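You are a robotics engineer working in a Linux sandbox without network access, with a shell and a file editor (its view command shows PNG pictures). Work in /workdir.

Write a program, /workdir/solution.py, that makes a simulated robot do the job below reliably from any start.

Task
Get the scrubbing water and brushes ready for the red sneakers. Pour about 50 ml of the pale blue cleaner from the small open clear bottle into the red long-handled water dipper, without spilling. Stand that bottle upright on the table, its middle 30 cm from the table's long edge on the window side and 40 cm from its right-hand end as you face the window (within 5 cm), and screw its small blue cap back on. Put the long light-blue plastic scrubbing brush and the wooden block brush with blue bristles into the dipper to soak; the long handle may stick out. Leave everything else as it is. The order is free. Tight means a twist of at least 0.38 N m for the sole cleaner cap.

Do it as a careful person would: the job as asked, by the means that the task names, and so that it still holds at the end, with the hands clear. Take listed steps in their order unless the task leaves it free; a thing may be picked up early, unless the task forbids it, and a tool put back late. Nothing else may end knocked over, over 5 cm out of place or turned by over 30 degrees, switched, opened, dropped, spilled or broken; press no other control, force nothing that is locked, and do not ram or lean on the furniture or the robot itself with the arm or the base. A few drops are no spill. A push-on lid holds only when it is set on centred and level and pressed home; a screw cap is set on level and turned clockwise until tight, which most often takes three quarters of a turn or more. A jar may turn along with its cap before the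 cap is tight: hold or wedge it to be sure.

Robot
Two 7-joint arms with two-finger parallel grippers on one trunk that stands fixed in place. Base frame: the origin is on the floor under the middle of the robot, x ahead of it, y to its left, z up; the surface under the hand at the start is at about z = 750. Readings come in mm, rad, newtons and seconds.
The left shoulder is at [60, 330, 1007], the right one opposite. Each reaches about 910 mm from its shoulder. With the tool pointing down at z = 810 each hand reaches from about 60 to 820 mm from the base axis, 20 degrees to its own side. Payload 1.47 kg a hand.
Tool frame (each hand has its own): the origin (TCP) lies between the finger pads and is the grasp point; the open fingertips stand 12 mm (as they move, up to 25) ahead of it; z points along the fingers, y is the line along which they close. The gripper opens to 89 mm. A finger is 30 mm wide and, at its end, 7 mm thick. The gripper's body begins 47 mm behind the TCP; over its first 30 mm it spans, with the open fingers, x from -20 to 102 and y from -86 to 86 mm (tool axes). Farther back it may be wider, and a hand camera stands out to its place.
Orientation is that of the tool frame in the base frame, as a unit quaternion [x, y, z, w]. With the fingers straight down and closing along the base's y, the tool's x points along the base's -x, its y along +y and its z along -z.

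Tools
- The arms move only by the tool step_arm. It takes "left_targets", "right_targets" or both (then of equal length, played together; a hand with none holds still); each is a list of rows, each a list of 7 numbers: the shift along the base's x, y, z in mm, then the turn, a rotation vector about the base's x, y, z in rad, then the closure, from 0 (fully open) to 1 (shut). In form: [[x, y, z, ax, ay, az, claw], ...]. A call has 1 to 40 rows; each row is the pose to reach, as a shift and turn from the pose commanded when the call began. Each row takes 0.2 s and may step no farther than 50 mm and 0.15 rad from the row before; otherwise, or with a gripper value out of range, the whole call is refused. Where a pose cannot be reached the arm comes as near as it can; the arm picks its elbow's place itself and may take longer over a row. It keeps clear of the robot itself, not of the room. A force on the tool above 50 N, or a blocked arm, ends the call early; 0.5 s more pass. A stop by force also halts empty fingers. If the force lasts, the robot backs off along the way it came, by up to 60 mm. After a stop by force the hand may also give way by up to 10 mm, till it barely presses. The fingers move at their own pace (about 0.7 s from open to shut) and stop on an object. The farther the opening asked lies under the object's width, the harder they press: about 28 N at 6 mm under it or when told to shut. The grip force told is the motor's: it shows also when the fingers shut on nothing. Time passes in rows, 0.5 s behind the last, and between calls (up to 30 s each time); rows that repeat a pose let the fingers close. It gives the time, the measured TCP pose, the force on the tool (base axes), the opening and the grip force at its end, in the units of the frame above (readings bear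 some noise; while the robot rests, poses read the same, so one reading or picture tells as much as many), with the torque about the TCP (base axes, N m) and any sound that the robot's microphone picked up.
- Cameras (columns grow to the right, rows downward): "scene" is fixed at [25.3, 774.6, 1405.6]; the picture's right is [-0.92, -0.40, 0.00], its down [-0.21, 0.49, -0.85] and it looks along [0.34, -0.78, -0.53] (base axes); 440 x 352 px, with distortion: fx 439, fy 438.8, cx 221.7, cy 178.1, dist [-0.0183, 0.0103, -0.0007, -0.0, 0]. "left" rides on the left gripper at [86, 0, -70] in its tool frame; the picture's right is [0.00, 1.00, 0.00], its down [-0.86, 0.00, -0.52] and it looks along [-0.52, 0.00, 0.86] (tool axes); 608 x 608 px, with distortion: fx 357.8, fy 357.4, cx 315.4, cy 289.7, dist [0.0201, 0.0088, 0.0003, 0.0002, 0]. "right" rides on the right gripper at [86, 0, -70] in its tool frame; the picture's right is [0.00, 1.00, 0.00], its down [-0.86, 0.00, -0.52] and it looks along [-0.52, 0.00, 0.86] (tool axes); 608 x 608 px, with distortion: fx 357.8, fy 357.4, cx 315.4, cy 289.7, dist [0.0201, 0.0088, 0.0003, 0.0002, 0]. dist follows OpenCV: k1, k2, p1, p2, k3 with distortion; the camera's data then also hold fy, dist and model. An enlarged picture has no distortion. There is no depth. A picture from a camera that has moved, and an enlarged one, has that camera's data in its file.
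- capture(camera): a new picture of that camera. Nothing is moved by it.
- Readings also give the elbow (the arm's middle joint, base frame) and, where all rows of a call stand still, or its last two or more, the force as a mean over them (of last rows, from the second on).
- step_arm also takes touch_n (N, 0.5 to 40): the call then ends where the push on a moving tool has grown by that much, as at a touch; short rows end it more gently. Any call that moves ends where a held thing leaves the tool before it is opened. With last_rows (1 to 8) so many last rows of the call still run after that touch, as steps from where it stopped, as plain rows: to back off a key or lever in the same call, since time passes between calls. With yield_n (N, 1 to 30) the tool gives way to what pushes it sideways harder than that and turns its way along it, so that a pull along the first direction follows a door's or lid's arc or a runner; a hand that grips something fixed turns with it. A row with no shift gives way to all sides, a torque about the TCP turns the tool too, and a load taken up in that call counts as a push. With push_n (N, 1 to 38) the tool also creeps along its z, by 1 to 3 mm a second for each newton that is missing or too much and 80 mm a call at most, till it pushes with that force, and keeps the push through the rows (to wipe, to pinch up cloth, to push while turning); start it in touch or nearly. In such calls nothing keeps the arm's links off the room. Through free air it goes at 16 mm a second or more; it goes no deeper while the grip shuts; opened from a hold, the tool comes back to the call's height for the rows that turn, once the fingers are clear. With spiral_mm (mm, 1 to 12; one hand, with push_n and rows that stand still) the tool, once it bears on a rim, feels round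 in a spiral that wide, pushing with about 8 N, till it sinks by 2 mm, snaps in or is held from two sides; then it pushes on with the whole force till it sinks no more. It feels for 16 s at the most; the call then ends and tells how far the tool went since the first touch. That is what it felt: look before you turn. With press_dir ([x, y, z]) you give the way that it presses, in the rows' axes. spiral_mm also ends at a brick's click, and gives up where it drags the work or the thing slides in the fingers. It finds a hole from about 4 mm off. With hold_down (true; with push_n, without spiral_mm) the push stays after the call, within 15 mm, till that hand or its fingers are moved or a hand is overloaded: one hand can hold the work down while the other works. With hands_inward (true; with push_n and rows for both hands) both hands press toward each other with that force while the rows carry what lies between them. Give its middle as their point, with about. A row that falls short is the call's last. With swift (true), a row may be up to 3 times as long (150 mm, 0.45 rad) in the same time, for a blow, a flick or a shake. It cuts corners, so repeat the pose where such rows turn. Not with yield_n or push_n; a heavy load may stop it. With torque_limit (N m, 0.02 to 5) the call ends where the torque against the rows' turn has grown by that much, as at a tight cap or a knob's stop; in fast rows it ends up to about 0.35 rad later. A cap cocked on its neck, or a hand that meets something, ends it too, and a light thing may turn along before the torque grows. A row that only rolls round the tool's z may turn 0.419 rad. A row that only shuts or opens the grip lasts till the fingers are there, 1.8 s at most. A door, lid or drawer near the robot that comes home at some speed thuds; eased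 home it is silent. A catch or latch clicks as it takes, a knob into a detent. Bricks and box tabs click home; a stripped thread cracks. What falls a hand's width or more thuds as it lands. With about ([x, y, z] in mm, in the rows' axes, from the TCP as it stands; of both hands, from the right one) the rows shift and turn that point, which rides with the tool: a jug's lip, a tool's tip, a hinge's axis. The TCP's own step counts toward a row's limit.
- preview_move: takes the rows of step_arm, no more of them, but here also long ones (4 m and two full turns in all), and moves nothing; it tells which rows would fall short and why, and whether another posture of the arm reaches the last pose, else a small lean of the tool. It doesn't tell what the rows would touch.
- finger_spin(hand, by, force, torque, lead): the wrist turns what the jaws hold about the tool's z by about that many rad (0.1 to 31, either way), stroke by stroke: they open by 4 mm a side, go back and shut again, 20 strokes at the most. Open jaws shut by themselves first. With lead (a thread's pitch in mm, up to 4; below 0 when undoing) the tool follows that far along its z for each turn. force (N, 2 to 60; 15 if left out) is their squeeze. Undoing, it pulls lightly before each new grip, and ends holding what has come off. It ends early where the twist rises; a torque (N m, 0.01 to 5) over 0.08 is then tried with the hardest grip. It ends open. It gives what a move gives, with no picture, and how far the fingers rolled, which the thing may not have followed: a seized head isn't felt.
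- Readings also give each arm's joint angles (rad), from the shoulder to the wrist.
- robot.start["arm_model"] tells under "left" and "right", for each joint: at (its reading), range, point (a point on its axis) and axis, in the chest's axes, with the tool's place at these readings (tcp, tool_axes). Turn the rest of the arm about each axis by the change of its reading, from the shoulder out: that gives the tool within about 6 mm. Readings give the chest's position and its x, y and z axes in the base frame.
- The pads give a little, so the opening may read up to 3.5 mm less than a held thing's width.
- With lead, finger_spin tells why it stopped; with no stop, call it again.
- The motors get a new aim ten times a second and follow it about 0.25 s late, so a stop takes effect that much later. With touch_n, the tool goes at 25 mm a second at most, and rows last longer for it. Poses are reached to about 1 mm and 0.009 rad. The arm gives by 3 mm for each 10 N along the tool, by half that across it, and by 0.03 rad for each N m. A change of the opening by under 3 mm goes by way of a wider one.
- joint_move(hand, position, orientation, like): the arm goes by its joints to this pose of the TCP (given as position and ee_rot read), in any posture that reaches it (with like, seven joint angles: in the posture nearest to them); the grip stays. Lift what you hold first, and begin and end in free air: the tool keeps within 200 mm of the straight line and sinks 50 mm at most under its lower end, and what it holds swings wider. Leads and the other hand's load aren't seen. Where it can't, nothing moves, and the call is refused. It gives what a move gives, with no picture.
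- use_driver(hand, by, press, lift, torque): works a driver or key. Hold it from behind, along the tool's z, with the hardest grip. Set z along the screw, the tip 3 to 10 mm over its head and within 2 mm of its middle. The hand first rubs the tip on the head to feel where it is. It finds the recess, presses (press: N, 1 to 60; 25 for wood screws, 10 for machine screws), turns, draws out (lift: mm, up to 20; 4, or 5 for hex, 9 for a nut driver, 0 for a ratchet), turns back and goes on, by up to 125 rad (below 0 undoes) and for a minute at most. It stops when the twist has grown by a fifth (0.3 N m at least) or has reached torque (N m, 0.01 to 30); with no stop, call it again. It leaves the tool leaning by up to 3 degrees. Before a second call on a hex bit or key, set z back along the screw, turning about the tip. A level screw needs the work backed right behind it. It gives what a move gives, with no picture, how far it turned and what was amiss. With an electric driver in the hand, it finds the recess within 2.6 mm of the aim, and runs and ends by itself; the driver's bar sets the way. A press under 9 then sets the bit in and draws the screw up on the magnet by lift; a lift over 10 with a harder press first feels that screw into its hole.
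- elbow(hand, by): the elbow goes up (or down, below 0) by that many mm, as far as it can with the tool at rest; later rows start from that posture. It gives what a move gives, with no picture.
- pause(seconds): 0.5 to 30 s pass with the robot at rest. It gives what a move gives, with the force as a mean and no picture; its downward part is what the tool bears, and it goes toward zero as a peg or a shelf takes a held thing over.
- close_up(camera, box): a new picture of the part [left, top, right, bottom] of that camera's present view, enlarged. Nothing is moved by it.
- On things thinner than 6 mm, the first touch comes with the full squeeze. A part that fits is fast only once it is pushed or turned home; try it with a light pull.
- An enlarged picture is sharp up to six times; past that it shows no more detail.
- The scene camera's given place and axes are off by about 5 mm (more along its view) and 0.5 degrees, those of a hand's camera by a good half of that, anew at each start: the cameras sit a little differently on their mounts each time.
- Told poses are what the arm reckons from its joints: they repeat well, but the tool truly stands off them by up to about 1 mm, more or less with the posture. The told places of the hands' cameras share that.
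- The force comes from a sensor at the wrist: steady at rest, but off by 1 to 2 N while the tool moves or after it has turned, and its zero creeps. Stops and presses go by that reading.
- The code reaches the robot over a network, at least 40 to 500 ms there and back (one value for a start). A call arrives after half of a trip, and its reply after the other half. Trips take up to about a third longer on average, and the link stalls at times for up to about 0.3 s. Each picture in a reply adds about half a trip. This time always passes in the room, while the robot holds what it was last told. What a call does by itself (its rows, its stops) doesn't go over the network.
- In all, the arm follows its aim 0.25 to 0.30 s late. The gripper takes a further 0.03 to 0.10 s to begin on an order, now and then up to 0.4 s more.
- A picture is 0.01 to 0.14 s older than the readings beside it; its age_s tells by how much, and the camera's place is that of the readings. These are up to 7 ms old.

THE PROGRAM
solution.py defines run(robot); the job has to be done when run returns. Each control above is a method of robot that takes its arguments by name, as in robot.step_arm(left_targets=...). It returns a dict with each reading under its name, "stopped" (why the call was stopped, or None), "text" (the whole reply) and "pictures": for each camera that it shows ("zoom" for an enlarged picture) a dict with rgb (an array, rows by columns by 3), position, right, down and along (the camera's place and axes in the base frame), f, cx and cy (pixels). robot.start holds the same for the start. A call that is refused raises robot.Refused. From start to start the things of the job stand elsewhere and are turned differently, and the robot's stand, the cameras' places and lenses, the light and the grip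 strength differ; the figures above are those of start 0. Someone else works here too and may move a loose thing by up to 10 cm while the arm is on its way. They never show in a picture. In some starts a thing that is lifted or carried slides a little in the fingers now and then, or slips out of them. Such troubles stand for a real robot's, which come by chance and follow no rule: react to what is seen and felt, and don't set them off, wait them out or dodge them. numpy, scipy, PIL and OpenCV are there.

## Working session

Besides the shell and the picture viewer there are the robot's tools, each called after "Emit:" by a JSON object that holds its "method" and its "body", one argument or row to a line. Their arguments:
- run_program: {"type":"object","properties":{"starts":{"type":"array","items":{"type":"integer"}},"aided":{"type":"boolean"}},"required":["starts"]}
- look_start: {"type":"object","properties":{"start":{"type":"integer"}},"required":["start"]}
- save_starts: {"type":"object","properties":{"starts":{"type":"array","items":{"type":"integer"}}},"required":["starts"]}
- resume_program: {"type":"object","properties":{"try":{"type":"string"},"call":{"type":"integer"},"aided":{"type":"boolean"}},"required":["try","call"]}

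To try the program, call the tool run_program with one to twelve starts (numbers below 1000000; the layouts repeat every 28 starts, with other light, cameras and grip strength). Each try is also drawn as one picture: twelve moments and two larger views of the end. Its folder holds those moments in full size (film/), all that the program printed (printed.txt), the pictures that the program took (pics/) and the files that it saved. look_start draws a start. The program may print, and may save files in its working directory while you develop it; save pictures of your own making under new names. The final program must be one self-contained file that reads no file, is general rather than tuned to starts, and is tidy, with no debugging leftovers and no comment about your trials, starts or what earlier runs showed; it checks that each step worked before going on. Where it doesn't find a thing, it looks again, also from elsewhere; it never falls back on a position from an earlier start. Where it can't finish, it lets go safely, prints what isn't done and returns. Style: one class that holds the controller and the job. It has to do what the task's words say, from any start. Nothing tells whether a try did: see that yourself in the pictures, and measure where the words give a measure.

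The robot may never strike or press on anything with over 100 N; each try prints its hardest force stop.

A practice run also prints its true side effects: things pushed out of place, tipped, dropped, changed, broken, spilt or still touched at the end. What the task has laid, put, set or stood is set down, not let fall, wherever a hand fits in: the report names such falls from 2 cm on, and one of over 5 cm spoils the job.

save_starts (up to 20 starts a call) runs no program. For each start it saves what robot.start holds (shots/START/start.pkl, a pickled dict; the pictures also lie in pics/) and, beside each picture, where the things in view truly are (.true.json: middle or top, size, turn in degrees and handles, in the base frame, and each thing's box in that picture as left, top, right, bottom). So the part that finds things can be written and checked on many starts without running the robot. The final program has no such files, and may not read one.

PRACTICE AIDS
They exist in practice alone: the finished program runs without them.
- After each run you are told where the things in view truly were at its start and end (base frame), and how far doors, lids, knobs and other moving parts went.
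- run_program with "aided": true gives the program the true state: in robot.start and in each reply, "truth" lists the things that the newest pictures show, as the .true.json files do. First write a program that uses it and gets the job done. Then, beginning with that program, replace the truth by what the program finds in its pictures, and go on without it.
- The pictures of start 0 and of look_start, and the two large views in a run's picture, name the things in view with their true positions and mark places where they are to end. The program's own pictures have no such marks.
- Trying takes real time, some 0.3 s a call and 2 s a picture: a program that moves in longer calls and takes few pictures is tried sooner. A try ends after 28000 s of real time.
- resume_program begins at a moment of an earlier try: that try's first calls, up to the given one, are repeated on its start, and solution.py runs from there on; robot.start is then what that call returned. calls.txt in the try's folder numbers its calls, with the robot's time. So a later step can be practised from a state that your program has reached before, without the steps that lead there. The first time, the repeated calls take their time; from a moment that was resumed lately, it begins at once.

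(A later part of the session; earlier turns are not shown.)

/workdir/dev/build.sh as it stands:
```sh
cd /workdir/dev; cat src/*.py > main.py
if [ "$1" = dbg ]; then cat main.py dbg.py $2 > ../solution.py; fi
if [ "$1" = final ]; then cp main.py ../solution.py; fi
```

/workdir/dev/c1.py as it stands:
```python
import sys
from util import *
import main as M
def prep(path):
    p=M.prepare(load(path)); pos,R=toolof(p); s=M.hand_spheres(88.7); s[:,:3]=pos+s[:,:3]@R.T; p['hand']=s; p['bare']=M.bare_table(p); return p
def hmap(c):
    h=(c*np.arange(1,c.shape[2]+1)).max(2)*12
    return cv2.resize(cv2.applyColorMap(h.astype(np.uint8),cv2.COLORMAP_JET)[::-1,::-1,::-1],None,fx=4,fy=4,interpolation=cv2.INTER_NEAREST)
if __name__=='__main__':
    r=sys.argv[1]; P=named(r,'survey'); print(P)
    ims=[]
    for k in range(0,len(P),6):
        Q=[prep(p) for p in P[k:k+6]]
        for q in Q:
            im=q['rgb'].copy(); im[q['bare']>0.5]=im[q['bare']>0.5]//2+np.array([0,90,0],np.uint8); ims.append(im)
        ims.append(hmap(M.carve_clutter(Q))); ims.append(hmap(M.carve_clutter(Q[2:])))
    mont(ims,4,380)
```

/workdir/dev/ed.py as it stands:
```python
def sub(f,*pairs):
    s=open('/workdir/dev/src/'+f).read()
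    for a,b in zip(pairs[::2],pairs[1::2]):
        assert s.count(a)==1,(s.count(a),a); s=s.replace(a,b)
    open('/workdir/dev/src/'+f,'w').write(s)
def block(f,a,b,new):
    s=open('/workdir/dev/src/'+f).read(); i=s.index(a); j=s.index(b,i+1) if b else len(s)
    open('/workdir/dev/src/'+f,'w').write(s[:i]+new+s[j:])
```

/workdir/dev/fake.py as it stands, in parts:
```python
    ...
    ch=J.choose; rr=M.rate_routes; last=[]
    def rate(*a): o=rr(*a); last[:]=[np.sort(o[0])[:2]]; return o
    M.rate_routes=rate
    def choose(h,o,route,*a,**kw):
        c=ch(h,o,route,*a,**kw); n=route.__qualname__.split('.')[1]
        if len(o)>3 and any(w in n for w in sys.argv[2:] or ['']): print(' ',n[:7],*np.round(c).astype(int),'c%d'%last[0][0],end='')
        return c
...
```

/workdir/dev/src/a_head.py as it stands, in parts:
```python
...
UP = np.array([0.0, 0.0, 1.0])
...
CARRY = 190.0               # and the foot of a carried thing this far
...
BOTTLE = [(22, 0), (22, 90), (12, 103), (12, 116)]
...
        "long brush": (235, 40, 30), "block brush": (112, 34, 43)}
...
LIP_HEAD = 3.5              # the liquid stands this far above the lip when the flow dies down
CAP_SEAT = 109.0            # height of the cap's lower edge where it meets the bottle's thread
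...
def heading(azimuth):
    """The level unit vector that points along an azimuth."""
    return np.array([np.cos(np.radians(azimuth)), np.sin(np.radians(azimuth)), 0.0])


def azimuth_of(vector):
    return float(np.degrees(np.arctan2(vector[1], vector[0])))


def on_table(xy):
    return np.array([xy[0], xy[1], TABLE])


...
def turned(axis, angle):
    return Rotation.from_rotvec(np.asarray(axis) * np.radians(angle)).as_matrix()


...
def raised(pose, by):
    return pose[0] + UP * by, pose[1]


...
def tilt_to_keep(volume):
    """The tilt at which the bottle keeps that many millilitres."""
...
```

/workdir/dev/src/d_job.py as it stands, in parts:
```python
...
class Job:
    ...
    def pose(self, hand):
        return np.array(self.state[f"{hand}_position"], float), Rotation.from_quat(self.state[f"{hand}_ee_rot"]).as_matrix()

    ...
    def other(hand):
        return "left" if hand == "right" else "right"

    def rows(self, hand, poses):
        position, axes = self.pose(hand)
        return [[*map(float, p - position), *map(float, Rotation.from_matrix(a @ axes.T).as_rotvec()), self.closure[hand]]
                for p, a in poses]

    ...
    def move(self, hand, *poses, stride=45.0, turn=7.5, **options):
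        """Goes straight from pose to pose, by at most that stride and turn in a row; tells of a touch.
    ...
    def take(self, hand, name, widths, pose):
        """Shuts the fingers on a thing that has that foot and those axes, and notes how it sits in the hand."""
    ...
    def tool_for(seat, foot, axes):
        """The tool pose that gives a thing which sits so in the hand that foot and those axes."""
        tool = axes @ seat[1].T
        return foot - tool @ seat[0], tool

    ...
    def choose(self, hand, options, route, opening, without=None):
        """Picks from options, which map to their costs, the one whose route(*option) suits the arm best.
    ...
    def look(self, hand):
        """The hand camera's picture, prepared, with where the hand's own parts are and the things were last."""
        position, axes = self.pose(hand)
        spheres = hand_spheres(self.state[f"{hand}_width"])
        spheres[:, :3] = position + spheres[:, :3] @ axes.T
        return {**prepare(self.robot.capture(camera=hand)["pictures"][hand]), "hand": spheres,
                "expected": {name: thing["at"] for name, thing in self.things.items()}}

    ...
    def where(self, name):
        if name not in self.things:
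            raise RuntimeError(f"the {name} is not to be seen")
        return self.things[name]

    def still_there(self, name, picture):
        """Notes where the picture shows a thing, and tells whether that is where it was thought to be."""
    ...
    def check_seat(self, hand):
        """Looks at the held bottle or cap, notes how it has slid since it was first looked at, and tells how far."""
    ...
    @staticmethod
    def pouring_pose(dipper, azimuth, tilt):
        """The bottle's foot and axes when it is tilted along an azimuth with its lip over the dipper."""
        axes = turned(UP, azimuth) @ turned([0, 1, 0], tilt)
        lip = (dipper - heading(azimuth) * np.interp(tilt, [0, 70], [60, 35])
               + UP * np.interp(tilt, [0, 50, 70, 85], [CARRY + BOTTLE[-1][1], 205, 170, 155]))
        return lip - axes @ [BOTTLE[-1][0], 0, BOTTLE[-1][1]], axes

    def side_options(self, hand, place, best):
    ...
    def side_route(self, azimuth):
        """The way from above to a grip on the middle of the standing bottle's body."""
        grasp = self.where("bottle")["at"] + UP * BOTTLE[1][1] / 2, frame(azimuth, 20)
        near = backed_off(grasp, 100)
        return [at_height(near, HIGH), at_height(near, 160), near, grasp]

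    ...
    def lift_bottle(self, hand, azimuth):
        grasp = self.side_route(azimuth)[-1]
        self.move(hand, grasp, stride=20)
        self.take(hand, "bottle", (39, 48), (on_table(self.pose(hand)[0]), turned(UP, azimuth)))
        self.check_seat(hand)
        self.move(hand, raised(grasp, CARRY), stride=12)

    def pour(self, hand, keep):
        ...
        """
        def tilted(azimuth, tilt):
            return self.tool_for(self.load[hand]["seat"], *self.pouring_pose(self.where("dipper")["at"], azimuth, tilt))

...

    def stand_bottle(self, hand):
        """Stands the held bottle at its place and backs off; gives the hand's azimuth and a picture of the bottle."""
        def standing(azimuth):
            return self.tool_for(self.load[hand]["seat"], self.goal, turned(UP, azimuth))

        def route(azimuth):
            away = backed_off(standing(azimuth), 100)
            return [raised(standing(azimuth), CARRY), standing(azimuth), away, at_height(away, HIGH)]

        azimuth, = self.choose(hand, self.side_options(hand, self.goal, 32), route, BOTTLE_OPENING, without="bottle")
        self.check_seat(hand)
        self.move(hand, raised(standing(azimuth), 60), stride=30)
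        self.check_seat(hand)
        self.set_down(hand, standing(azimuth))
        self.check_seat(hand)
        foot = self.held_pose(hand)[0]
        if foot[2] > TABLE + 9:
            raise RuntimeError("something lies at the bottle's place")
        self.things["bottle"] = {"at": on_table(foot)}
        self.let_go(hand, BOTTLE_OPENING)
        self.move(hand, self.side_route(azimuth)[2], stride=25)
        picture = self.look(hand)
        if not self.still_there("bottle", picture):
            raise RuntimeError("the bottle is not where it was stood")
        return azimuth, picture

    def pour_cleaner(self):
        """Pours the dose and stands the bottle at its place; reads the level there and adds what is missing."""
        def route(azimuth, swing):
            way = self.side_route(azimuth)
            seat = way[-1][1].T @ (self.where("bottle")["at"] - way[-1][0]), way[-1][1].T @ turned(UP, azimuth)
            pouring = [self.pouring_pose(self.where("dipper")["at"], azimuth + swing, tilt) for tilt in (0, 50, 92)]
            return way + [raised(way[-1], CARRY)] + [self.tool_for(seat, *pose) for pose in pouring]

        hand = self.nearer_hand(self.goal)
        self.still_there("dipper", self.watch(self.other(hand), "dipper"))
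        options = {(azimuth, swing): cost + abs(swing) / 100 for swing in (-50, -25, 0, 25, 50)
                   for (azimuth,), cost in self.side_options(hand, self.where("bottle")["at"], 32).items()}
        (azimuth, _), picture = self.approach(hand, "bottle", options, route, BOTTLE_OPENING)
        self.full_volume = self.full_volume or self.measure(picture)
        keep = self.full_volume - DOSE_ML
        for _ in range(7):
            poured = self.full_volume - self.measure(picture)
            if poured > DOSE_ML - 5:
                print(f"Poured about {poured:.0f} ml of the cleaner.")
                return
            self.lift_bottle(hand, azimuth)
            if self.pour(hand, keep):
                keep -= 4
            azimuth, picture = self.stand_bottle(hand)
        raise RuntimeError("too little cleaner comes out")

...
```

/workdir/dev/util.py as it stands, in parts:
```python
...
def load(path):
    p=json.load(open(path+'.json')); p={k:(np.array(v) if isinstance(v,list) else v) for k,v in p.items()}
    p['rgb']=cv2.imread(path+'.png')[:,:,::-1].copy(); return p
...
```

View /workdir/dev/v.png

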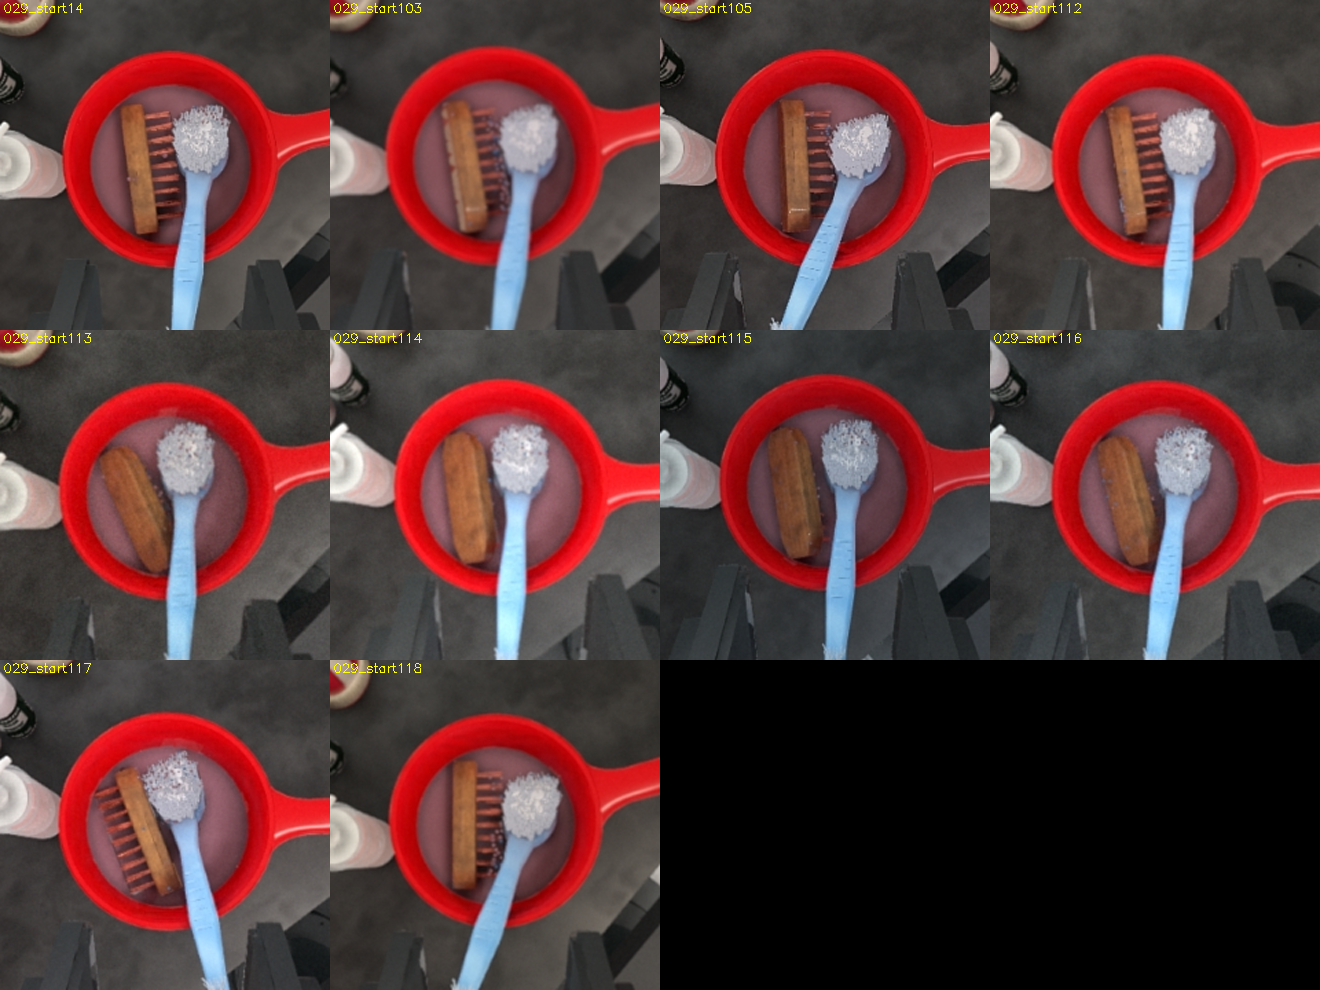

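```bash
cd /workdir/dev; cp -r src src_029; cat > e.py <<'E'
from ed import *
sub('a_head.py','''CAP_SEAT = 109.0''','''SIDEWAYS = 78.0             # poured this far to the hand's side, the bottle's tilt hardly changes if it swings in the fingers
CAP_SEAT = 109.0''')
sub('d_job.py',
'''    def pouring_pose(dipper, azimuth, tilt):
        """The bottle's foot and axes when it is tilted along an azimuth with its lip over the dipper."""
        axes = turned(UP, azimuth) @ turned([0, 1, 0], tilt)
        lip = (dipper - heading(azimuth) * np.interp(tilt, [0, 70], [60, 35])
               + UP * np.interp(tilt, [0, 50, 70, 85], [CARRY + BOTTLE[-1][1], 205, 170, 155]))
        return lip - axes @ [BOTTLE[-1][0], 0, BOTTLE[-1][1]], axes
''','''    def pouring_pose(dipper, azimuth, side, tilt):
        """The bottle's foot and axes when it is held along an azimuth and tilted to one side, its lip over the dipper."""
        axes = turned(UP, azimuth + side) @ turned([0, 1, 0], tilt)
        lip = (dipper - heading(azimuth + side) * np.interp(tilt, [0, 70], [60, 38])
               + UP * np.interp(tilt, [0, 50, 70, 85], [CARRY + BOTTLE[-1][1], 215, 180, 165]))
        return lip - axes @ [BOTTLE[-1][0], 0, BOTTLE[-1][1]], axes @ turned(UP, -side)
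''',
'''        self.take(hand, "bottle", (39, 48), (on_table(self.pose(hand)[0]), turned(UP, azimuth)))
''','''        position, axes = self.pose(hand)
        self.take(hand, "bottle", (39, 48), (on_table(position), axes @ grasp[1].T @ turned(UP, azimuth)))
''',
'''        def route(azimuth, swing):
            way = self.side_route(azimuth)''','''        def route(azimuth, swing, side):
            way, dipper = self.side_route(azimuth), self.where("dipper")["at"]''',
'self.pouring_pose(self.where("dipper")["at"], azimuth + swing, tilt) for','self.pouring_pose(dipper, azimuth + swing, side, tilt) for',
'''{(azimuth, swing): cost + abs(swing) / 100 for swing in (-50, -25, 0, 25, 50)
''','''{(azimuth, swing, side): cost for swing in range(-50, 51, 25) for side in (-SIDEWAYS, SIDEWAYS)
''')
block('d_job.py','        def tilted(azimuth, tilt):','    def stand_bottle','''        def tilted(azimuth, side, tilts):
            dipper, seat = self.where("dipper")["at"], self.load[hand]["seat"]
            return [self.tool_for(seat, *self.pouring_pose(dipper, azimuth, side, tilt)) for tilt in tilts]

        def route(azimuth, side):
            return tilted(azimuth, side, (0, 25, 50, 70, final + 2, 50, 0))

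        final, present = tilt_to_keep(keep), azimuth_of(self.pose(hand)[1][:, 2])
        dry = tilt_to_keep(self.full_volume) - 14
        options = {(present + swing, side): abs(swing) / 100 + (SIDEWAYS - abs(side)) / 4
                   for swing in range(-90, 91, 10) for side in np.linspace(-SIDEWAYS, SIDEWAYS, 5)}
        for _ in range(4):
            if self.check_seat(hand) > 20:
                return False
            option = self.choose(hand, options, route, SIZE["bottle"][1], without="bottle")
            if self.check_seat(hand) > 20:
                return False
            if self.still_there("dipper", self.look(self.other(hand))):
                self.move(hand, *tilted(*option, np.linspace(0, dry, 14)))
                if self.still_there("dipper", self.look(self.other(hand))):
                    break
                self.move(hand, raised(self.pose(hand), 60))
        else:
            raise RuntimeError("the dipper does not stay in one place")
        self.move(hand, *tilted(*option, [*np.linspace(dry, final, 18), *[final] * 18, *np.linspace(final - 3, 0, 15)]))
        return True

''')
E
python e.py; sh build.sh dbg; sed -i "s/'c%d'%last\[0\]\[0\],end=''/'c%d'%last[0][list(o).index(c)],np.round(J.state[h+'_joint angles'],1),end=''/; s/last\[:\]=\[np.sort(o\[0\])\[:2\]\]/last[:]=[o[0].copy()]/" fake.py; (python fake.py 024 pour stand; python fake.py 029 pour stand) 2>&1 | sed 's/Poured.*//; s/The cap.*//' | grep -v "^ *$" | sed 's/ \[.*\]  pour_cl/ pour_cl/' | cut -c1-300
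```

```text
100 pour_cl 44 25 -78 c63 [ 0.6 -0.2 -0.4  2.3  1.8  0.5 -2.1]Traceback (most recent call last):
  File "/workdir/dev/fake.py", line 40, in <module>
    J.things['cap']['hollow']=False; J.pour_cleaner(); J.close_bottle(); J.lay_block_brush('left'); J.lay_long_brush('left')
                                     ~~~~~~~~~~~~~~^^
  File "/workdir/dev/main.py", line 1021, in pour_cleaner
    (azimuth, _), picture = self.approach(hand, "bottle", options, route, BOTTLE_OPENING)
                            ~~~~~~~~~~~~~^^^^^^^^^^^^^^^^^^^^^^^^^^^^^^^^^^^^^^^^^^^^^^^^
  File "/workdir/dev/main.py", line 889, in approach
    self.move(hand, route(*option)[stop])
    ~~~~~~~~~^^^^^^^^^^^^^^^^^^^^^^^^^^^^
  File "/workdir/dev/main.py", line 694, in move
    raise RuntimeError(f"the {hand} hand met something on its way")
RuntimeError: the right hand met something on its way
14 pour_cl 57 0 -78 c22 [-0.4  0.1  0.3  2.1  1.5  1.  -2. ]Traceback (most recent call last):
  File "/workdir/dev/fake.py", line 40, in <module>
    J.things['cap']['hollow']=False; J.pour_cleaner(); J.close_bottle(); J.lay_block_brush('left'); J.lay_long_brush('left')
                                     ~~~~~~~~~~~~~~^^
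  File "/workdir/dev/main.py", line 1021, in pour_cleaner
    (azimuth, _), picture = self.approach(hand, "bottle", options, route, BOTTLE_OPENING)
    ^^^^^^^^^^^^
ValueError: too many values to unpack (expected 2)
```

```bash
cd /workdir/dev; ls; wc -l src/*; diff -r src src_029; cat build.sh
```

```text
base.py
build.sh
c1.py
c2.py
c3.py
c4.py
dbg.py
e.py
ed.py
fake.py
fp.py
kin.py
m1.py
m2.py
m3.py
m_left.png
m_right.png
m_scene.png
main.py
mont.py
mv.py
old_main.py
sc.py
sm.py
src
src_029
st.py
t.py
t1.py
t10.py
t2.py
t3.py
t4.py
t5.py
t6.py
t7.py
t8.py
t9.py
tc.py
tr.sh
tv.py
tw.py
util.py
v.png
x1.py
x2.py
x3.py
x4.py
x5.py
  162 src/a_head.py
   78 src/b_arm.py
  392 src/c_vision.py
  736 src/d_job.py
 1368 total
diff -r src/a_head.py src_029/a_head.py
35d34
< SIDEWAYS = 78.0             # poured this far to the hand's side, the bottle's tilt hardly changes if it swings in the fingers
diff -r src/d_job.py src_029/d_job.py
287,292c287,292
<     def pouring_pose(dipper, azimuth, side, tilt):
<         """The bottle's foot and axes when it is held along an azimuth and tilted to one side, its lip over the dipper."""
<         axes = turned(UP, azimuth + side) @ turned([0, 1, 0], tilt)
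<         lip = (dipper - heading(azimuth + side) * np.interp(tilt, [0, 70], [60, 38])
<                + UP * np.interp(tilt, [0, 50, 70, 85], [CARRY + BOTTLE[-1][1], 215, 180, 165]))
<         return lip - axes @ [BOTTLE[-1][0], 0, BOTTLE[-1][1]], axes @ turned(UP, -side)
---
>     def pouring_pose(dipper, azimuth, tilt):
>         """The bottle's foot and axes when it is tilted along an azimuth with its lip over the dipper."""
>         axes = turned(UP, azimuth) @ turned([0, 1, 0], tilt)
>         lip = (dipper - heading(azimuth) * np.interp(tilt, [0, 70], [60, 35])
>                + UP * np.interp(tilt, [0, 50, 70, 85], [CARRY + BOTTLE[-1][1], 205, 170, 155]))
>         return lip - axes @ [BOTTLE[-1][0], 0, BOTTLE[-1][1]], axes
314,315c314
<         position, axes = self.pose(hand)
<         self.take(hand, "bottle", (39, 48), (on_table(position), axes @ grasp[1].T @ turned(UP, azimuth)))
---
>         self.take(hand, "bottle", (39, 48), (on_table(self.pose(hand)[0]), turned(UP, azimuth)))
324,326c323,324
<         def tilted(azimuth, side, tilts):
<             dipper, seat = self.where("dipper")["at"], self.load[hand]["seat"]
<             return [self.tool_for(seat, *self.pouring_pose(dipper, azimuth, side, tilt)) for tilt in tilts]
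---
>         def tilted(azimuth, tilt):
>             return self.tool_for(self.load[hand]["seat"], *self.pouring_pose(self.where("dipper")["at"], azimuth, tilt))
328,329c326,327
<         def route(azimuth, side):
<             return tilted(azimuth, side, (0, 25, 50, 70, final + 2, 50, 0))
---
>         def route(azimuth):
>             return [tilted(azimuth, tilt) for tilt in (0, 25, 50, 70, final + 4, 50, 0)]
333,334c331
<         options = {(present + swing, side): abs(swing) / 100 + (SIDEWAYS - abs(side)) / 4
<                    for swing in range(-90, 91, 10) for side in np.linspace(-SIDEWAYS, SIDEWAYS, 5)}
---
>         options = {(present + swing,): abs(swing) / 100 for swing in range(-90, 91, 10)}
336c333
<             if self.check_seat(hand) > 20:
---
>             if self.check_seat(hand) > 15:
338,339c335,336
<             option = self.choose(hand, options, route, SIZE["bottle"][1], without="bottle")
<             if self.check_seat(hand) > 20:
---
>             azimuth, = self.choose(hand, options, route, SIZE["bottle"][1], without="bottle")
>             if self.check_seat(hand) > 15:
342c339,340
<                 self.move(hand, *tilted(*option, np.linspace(0, dry, 14)))
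---
>                 self.move(hand, *(tilted(azimuth, tilt) for tilt in np.linspace(0, dry, 14)))
>                 self.check_seat(hand)
348c346,350
<         self.move(hand, *tilted(*option, [*np.linspace(dry, final, 18), *[final] * 18, *np.linspace(final - 3, 0, 15)]))
---
>         self.move(hand, *(tilted(azimuth, tilt) for tilt in np.linspace(dry, final - 4, 13)))
>         with contextlib.suppress(RuntimeError):
>             self.check_seat(hand)
>         tilts = [*np.linspace(final - 3, final, 4), *[final] * 18, *np.linspace(final - 3, 0, 15)]
>         self.move(hand, *(tilted(azimuth, tilt) for tilt in tilts))
379,380c381,382
<         def route(azimuth, swing, side):
<             way, dipper = self.side_route(azimuth), self.where("dipper")["at"]
---
>         def route(azimuth, swing):
>             way = self.side_route(azimuth)
382c384
<             pouring = [self.pouring_pose(dipper, azimuth + swing, side, tilt) for tilt in (0, 50, 92)]
---
>             pouring = [self.pouring_pose(self.where("dipper")["at"], azimuth + swing, tilt) for tilt in (0, 50, 92)]
387c389
<         options = {(azimuth, swing, side): cost for swing in range(-50, 51, 25) for side in (-SIDEWAYS, SIDEWAYS)
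---
>         options = {(azimuth, swing): cost + abs(swing) / 100 for swing in (-50, -25, 0, 25, 50)
cd /workdir/dev; cat src/*.py > main.py
if [ "$1" = dbg ]; then cat main.py dbg.py $2 > ../solution.py; fi
if [ "$1" = final ]; then cp main.py ../solution.py; fi
```

```bash
cd /workdir/dev; cat src_029/a_head.py src_029/b_arm.py
```

```text
"""Gets the scrubbing water and the brushes ready for the red sneakers.

The robot surveys the table with its hand cameras, pours the cleaner into the dipper, stands the
bottle at its place, screws the cap on while the other hand holds the bottle, and lays both brushes
into the dipper. Lengths are in mm and angles in degrees unless a name says otherwise.
"""
import contextlib
import itertools

import cv2
import numpy as np
from scipy import ndimage, optimize
from scipy.spatial.transform import Rotation

UP = np.array([0.0, 0.0, 1.0])
TABLE = 750.0               # height of the table top
HIGH = 310.0                # the hands travel this far above the table
CARRY = 190.0               # and the foot of a carried thing this far
FULL_OPENING, BOTTLE_OPENING = 88.7, 72.0

# The job's measures.
DOSE_ML = 50.0
FROM_WINDOW_EDGE, FROM_RIGHT_END = 300.0, 400.0
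TIGHT_NM = 0.38

# Round things as (radius, height) from the foot up, and every thing's length, width and height.
BOTTLE = [(22, 0), (22, 90), (12, 103), (12, 116)]
CAP = [(15, 0), (15, 14)]
BOWL = [(64, 0), (68, 5), (78, 113), (84, 116), (84, 120)]
SIZE = {"bottle": (44, 44, 116), "cap": (30, 30, 14), "dipper": (168, 168, 120),
        "long brush": (235, 40, 30), "block brush": (112, 34, 43)}
BOTTLE_WALL = 1.0
WATER = 65.0                # depth of the water in the dipper
LIP_HEAD = 3.5              # the liquid stands this far above the lip when the flow dies down
CAP_SEAT = 109.0            # height of the cap's lower edge where it meets the bottle's thread
LEAST_SLIDE = {"bottle": (1.0, 0.8), "cap": (2.2, 6.0)}     # the least shift and swing in the fingers that show

# The things' colours: ranges of hue and of saturation, and the least brightness.
COLOUR = {"bottle": ((198, 230), (0.12, 0.8), 60), "cap": ((195, 220), (0.45, 1), 60),
          "dipper": ((-12, 10), (0.75, 1), 60), "long brush": ((198, 235), (0.12, 0.7), 70),
          "block brush": ((12, 40), (0.3, 0.9), 35)}

# The tool's places (x, y), azimuths and pitches from which the table is surveyed; each hand rests at its last one.
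CAMERA_DOWN = 59.0
LOOKOUTS = {"right": [((340, -200), 180, 90), ((560, -130), 0, CAMERA_DOWN), ((560, -440), 0, CAMERA_DOWN)],
            "left": [((350, 130), 180, 90), ((520, 100), 0, CAMERA_DOWN), ((350, 210), -35, CAMERA_DOWN)]}
SPARE_LOOKOUTS = {"right": [((330, -200), 20, CAMERA_DOWN), ((680, -250), 0, CAMERA_DOWN)],
                  "left": [((300, 20), -45, CAMERA_DOWN), ((450, 340), 0, CAMERA_DOWN)]}

# Cells of the space over the table.
CELL = 10.0
GRID = np.stack(np.meshgrid(np.arange(100, 1100, CELL), np.arange(-800, 700, CELL), TABLE + np.arange(5, 200, CELL),
                            indexing="ij"), -1)


# ---------------------------------------------------------------- geometry

def heading(azimuth):
    """The level unit vector that points along an azimuth."""
    return np.array([np.cos(np.radians(azimuth)), np.sin(np.radians(azimuth)), 0.0])


def azimuth_of(vector):
    return float(np.degrees(np.arctan2(vector[1], vector[0])))


def on_table(xy):
    return np.array([xy[0], xy[1], TABLE])


def apart(a, b):
    """The level distance between two points."""
    return float(np.hypot(a[0] - b[0], a[1] - b[1]))


def turned(axis, angle):
    return Rotation.from_rotvec(np.asarray(axis) * np.radians(angle)).as_matrix()


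def frame(azimuth, pitch, camera_below=False):
    """Tool axes with the fingers along an azimuth, pitched down, and closing level."""
    z = heading(azimuth) * np.cos(np.radians(pitch)) - UP * np.sin(np.radians(pitch))
    y = heading(azimuth + (90 if camera_below else -90))
    return np.column_stack([np.cross(y, z), y, z])


def turned_surface(profile):
    """Points all over the side of a round thing, about its foot."""
    radii, heights = np.array(profile, float).T
    height, angle = np.meshgrid(np.linspace(0, heights[-1], int(heights[-1]) + 1), np.radians(np.arange(0, 360, 3)))
    radius = np.interp(height, heights, radii)
    return np.stack([radius * np.cos(angle), radius * np.sin(angle), height], -1).reshape(-1, 3)


def between(start, end, shares):
    """Positions and axes at those shares of the straight way between two poses."""
    turn = Rotation.from_matrix(end[1] @ start[1].T).as_rotvec()
    shares = np.asarray(shares)[:, None]
    return start[0] + shares * (end[0] - start[0]), Rotation.from_rotvec(shares * turn).as_matrix() @ start[1]


def angle_between(axes, other):
    return float(np.degrees(Rotation.from_matrix(other @ axes.T).magnitude()))


def raised(pose, by):
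    return pose[0] + UP * by, pose[1]


def at_height(pose, height):
    return on_table(pose[0]) + UP * height, pose[1]


def backed_off(pose, by):
    return pose[0] - pose[1][:, 2] * by, pose[1]


def footprint(name, thing, margin):
    """The cells of the grid over a thing, widened by a margin."""
    length, width, _ = SIZE[name]
    offset, along = (GRID[:, :, :1] - thing["at"])[..., :2], heading(thing.get("azimuth", 0))[:2]
    nearest = np.clip(offset @ along, (width - length) / 2, (length - width) / 2)[..., None] * along
    return np.linalg.norm(offset - nearest, axis=-1) <= width / 2 + margin


def bottle_volume(level):
    """The millilitres in the upright bottle at a level below its shoulder."""
    return np.pi * (BOTTLE[0][0] - BOTTLE_WALL) ** 2 * (level - BOTTLE_WALL) / 1000


def tilt_to_keep(volume):
    """The tilt at which the bottle keeps that many millilitres."""
    radii, heights = np.array(BOTTLE, float).T
    x, z = np.meshgrid(np.arange(-radii[0], radii[0], 0.25), np.arange(BOTTLE_WALL, heights[-1], 0.25))
    cells = 2 * np.sqrt(np.maximum((np.interp(z, heights, radii) - BOTTLE_WALL) ** 2 - x * x, 0)) / 16000
    tilts = np.radians(np.arange(110, 30, -1))
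    kept = [cells[(z - heights[-1]) * np.cos(tilt) - (x - radii[-1] + BOTTLE_WALL) * np.sin(tilt) < LIP_HEAD].sum()
            for tilt in tilts]
    return float(np.degrees(np.interp(volume, kept, tilts)))


# ---------------------------------------------------------------- the arms

def fingertip_lead(opening):
    """How far the fingertips stand ahead of the TCP."""
    return float(np.interp(opening, [0, 30, 60, 89], [25, 24, 19.5, 12]))


def hand_spheres(opening):
    """The gripper, its camera and the wrist as rows of x, y, z and radius in the tool frame."""
    tip, knuckle = fingertip_lead(opening), np.interp(opening, [0, 89], [48, 86])
    spheres = [(0, y, -67, 25) for y in (-28, 0, 28)]
    spheres += [(0, 0, -170, 40), (0, 0, -210, 42), (0, 0, -250, 44), (-46, 0, -90, 18), (-46, 0, -105, 18)]
    spheres += [(91, 0, -80, 20), (60, 0, -103, 10)]
    for side in (-1, 1):
        spheres += [(x, side * (opening / 2 + 4), tip - back, 5.5) for x in (-10, 0, 10) for back in (5, 18, 31)]
        spheres += [(x, side * (opening / 2 + 11), tip - 45, 9) for x in (-7, 7)]
        spheres += [(0, side * (opening / 2 + knuckle + 4) / 2, tip - 56, 10), (0, side * (knuckle - 8), tip - 68, 9)]
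        spheres += [(0, side * 19, -97, 32), (0, side * 10, -130, 37)]
    return np.array(spheres, float)


def read_arm(start, hand):
    """An arm's model in the base frame."""
    model, origin, chest = start["arm_model"][hand], np.array(start["chest position"]), np.array(start["chest axes"])
    axis = np.array(model["axis"]) @ chest
    low, high = np.array(model["range"]).T
    return {"axis": axis / np.linalg.norm(axis, axis=1, keepdims=True), "at": np.array(model["at"]),
            "links": np.vstack([model["point"], model["tcp"]]) @ chest + origin,
            "tool": (np.array(model["tool_axes"]) @ chest).T, "low": low, "high": high}


def arm_pose(arm, postures):
    """The TCP, the tool's axes, and the joints' places and axes for rows of joint angles."""
    turn = np.tile(np.eye(3), (len(postures), 1, 1))
    place = np.tile(arm["links"][0], (len(postures), 1))
    places, axes = [], []
    for joint, axis in enumerate(arm["axis"]):
        places.append(place)
        axes.append(turn @ axis)
        angle, cross = (postures[:, joint] - arm["at"][joint])[:, None, None], np.cross(np.eye(3), axis)
        turn = turn @ (np.eye(3) + np.sin(angle) * cross + (1 - np.cos(angle)) * (cross @ cross))
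        place = place + turn @ (arm["links"][joint + 1] - arm["links"][joint])
    return place, turn @ arm["tool"], np.stack(places, 1), np.stack(axes, 1)


def arm_reach(arm, positions, tools, postures, rounds):
    """Moves rows of joint angles toward tool poses, favouring a high elbow; also gives what is missed."""
    for left in range(rounds, -1, -1):
        tcp, tool, places, axes = arm_pose(arm, postures)
        miss = np.hstack([(positions - tcp) / 300, Rotation.from_matrix(tools @ tool.transpose(0, 2, 1)).as_rotvec()])
        if left:
            effect = np.concatenate([np.cross(axes, tcp[:, None] - places) / 300, axes], 2)
            jacobian = effect.transpose(0, 2, 1)
            inverse = effect @ np.linalg.inv(jacobian @ effect + 1e-3 * np.eye(6))
            elbow = np.cross(axes, places[:, 3:4] - places)[..., 2:] / 600 * (np.arange(7) < 3)[:, None] * (left > 3)
            step = (inverse @ (miss[..., None] - jacobian @ elbow) + elbow)[..., 0]
            step *= 0.4 / np.maximum(abs(step).max(1, keepdims=True), 0.4)
            postures = np.clip(postures + step, arm["low"], arm["high"])
    return postures, np.linalg.norm(miss, axis=1)


def seed_postures(arm, position):
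    """Postures that face a position, one for each way of holding the wrist."""
    wrists = [(0, 1.2, 0), (2.2, 0.7, -2.2), (-2.2, 0.7, 2.2), (2.2, 0.7, 0.8), (-2.2, 0.7, -0.8)]
    postures = np.array([(0, 0.3, 0, 1.8, *wrist) for wrist in wrists])
    facing = azimuth_of(arm_pose(arm, postures)[0][0] - arm["links"][0])
    postures[:, 0] = np.radians((azimuth_of(position - arm["links"][0]) - facing + 180) % 360 - 180)
    return postures


def rate_routes(arm, routes, seeds, opening, room):
    """The cost of each route and the posture to begin it in, out of that route's seed postures.

    A route is a list of poses. It costs for joint travel and for coming near to the joints' ends or to things.
    """
    count, shares = len(seeds[0]), np.linspace(0.25, 1, 4)
    legs = [[between(a, b, shares) for a, b in zip(route, route[1:])] for route in routes]
    positions = np.repeat([np.vstack([route[0][0], *(leg[0] for leg in way)]) for route, way in zip(routes, legs)], count, 0)
    tools = np.repeat([np.vstack([[route[0][1]], *(leg[1] for leg in way)]) for route, way in zip(routes, legs)], count, 0)
    first = postures = arm_reach(arm, positions[:, 0], tools[:, 0], np.vstack(seeds), 30)[0]
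    spheres = hand_spheres(opening)
    radii = np.append(spheres[:, 3], [48] * 3)
    cost, margins, gaps = 2 * first[:, 2] ** 2 + 3 * (first[:, 5] < 0), np.inf, np.inf
    for position, tool in zip(positions.transpose(1, 0, 2), tools.transpose(1, 0, 2, 3)):
        before = postures
        postures, miss = arm_reach(arm, position, tool, postures, 5)
        cost += 0.3 * ((postures - before) ** 2).sum(1) + 1000 * (miss > 0.01)
        margins = np.minimum(margins, np.minimum(postures - arm["low"], arm["high"] - postures))
        places = arm_pose(arm, postures)[2]
        forearm = [places[:, 5:6] + share * (places[:, 4:5] - places[:, 5:6]) for share in (0, 0.5, 1)]
        middles = np.hstack([position[:, None] + spheres[:, :3] @ tool.transpose(0, 2, 1), *forearm])
        cells = np.moveaxis((middles - GRID[0, 0, 0]) / CELL, -1, 0)
        gaps = np.minimum(gaps, ndimage.map_coordinates(room, cells, order=1, mode="nearest") - radii)
    cost += (np.maximum(0.45 - margins, 0) ** 2).sum(1) / 0.15 ** 2
    cost += (np.maximum(30 - gaps, 0) ** 2).sum(1) / 30 ** 2 + (np.clip(8 - gaps, 0, 20) ** 2).sum(1) / 5 ** 2
    best = cost.reshape(-1, count).argmin(1) + count * np.arange(len(routes))
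    return cost[best], first[best]
```

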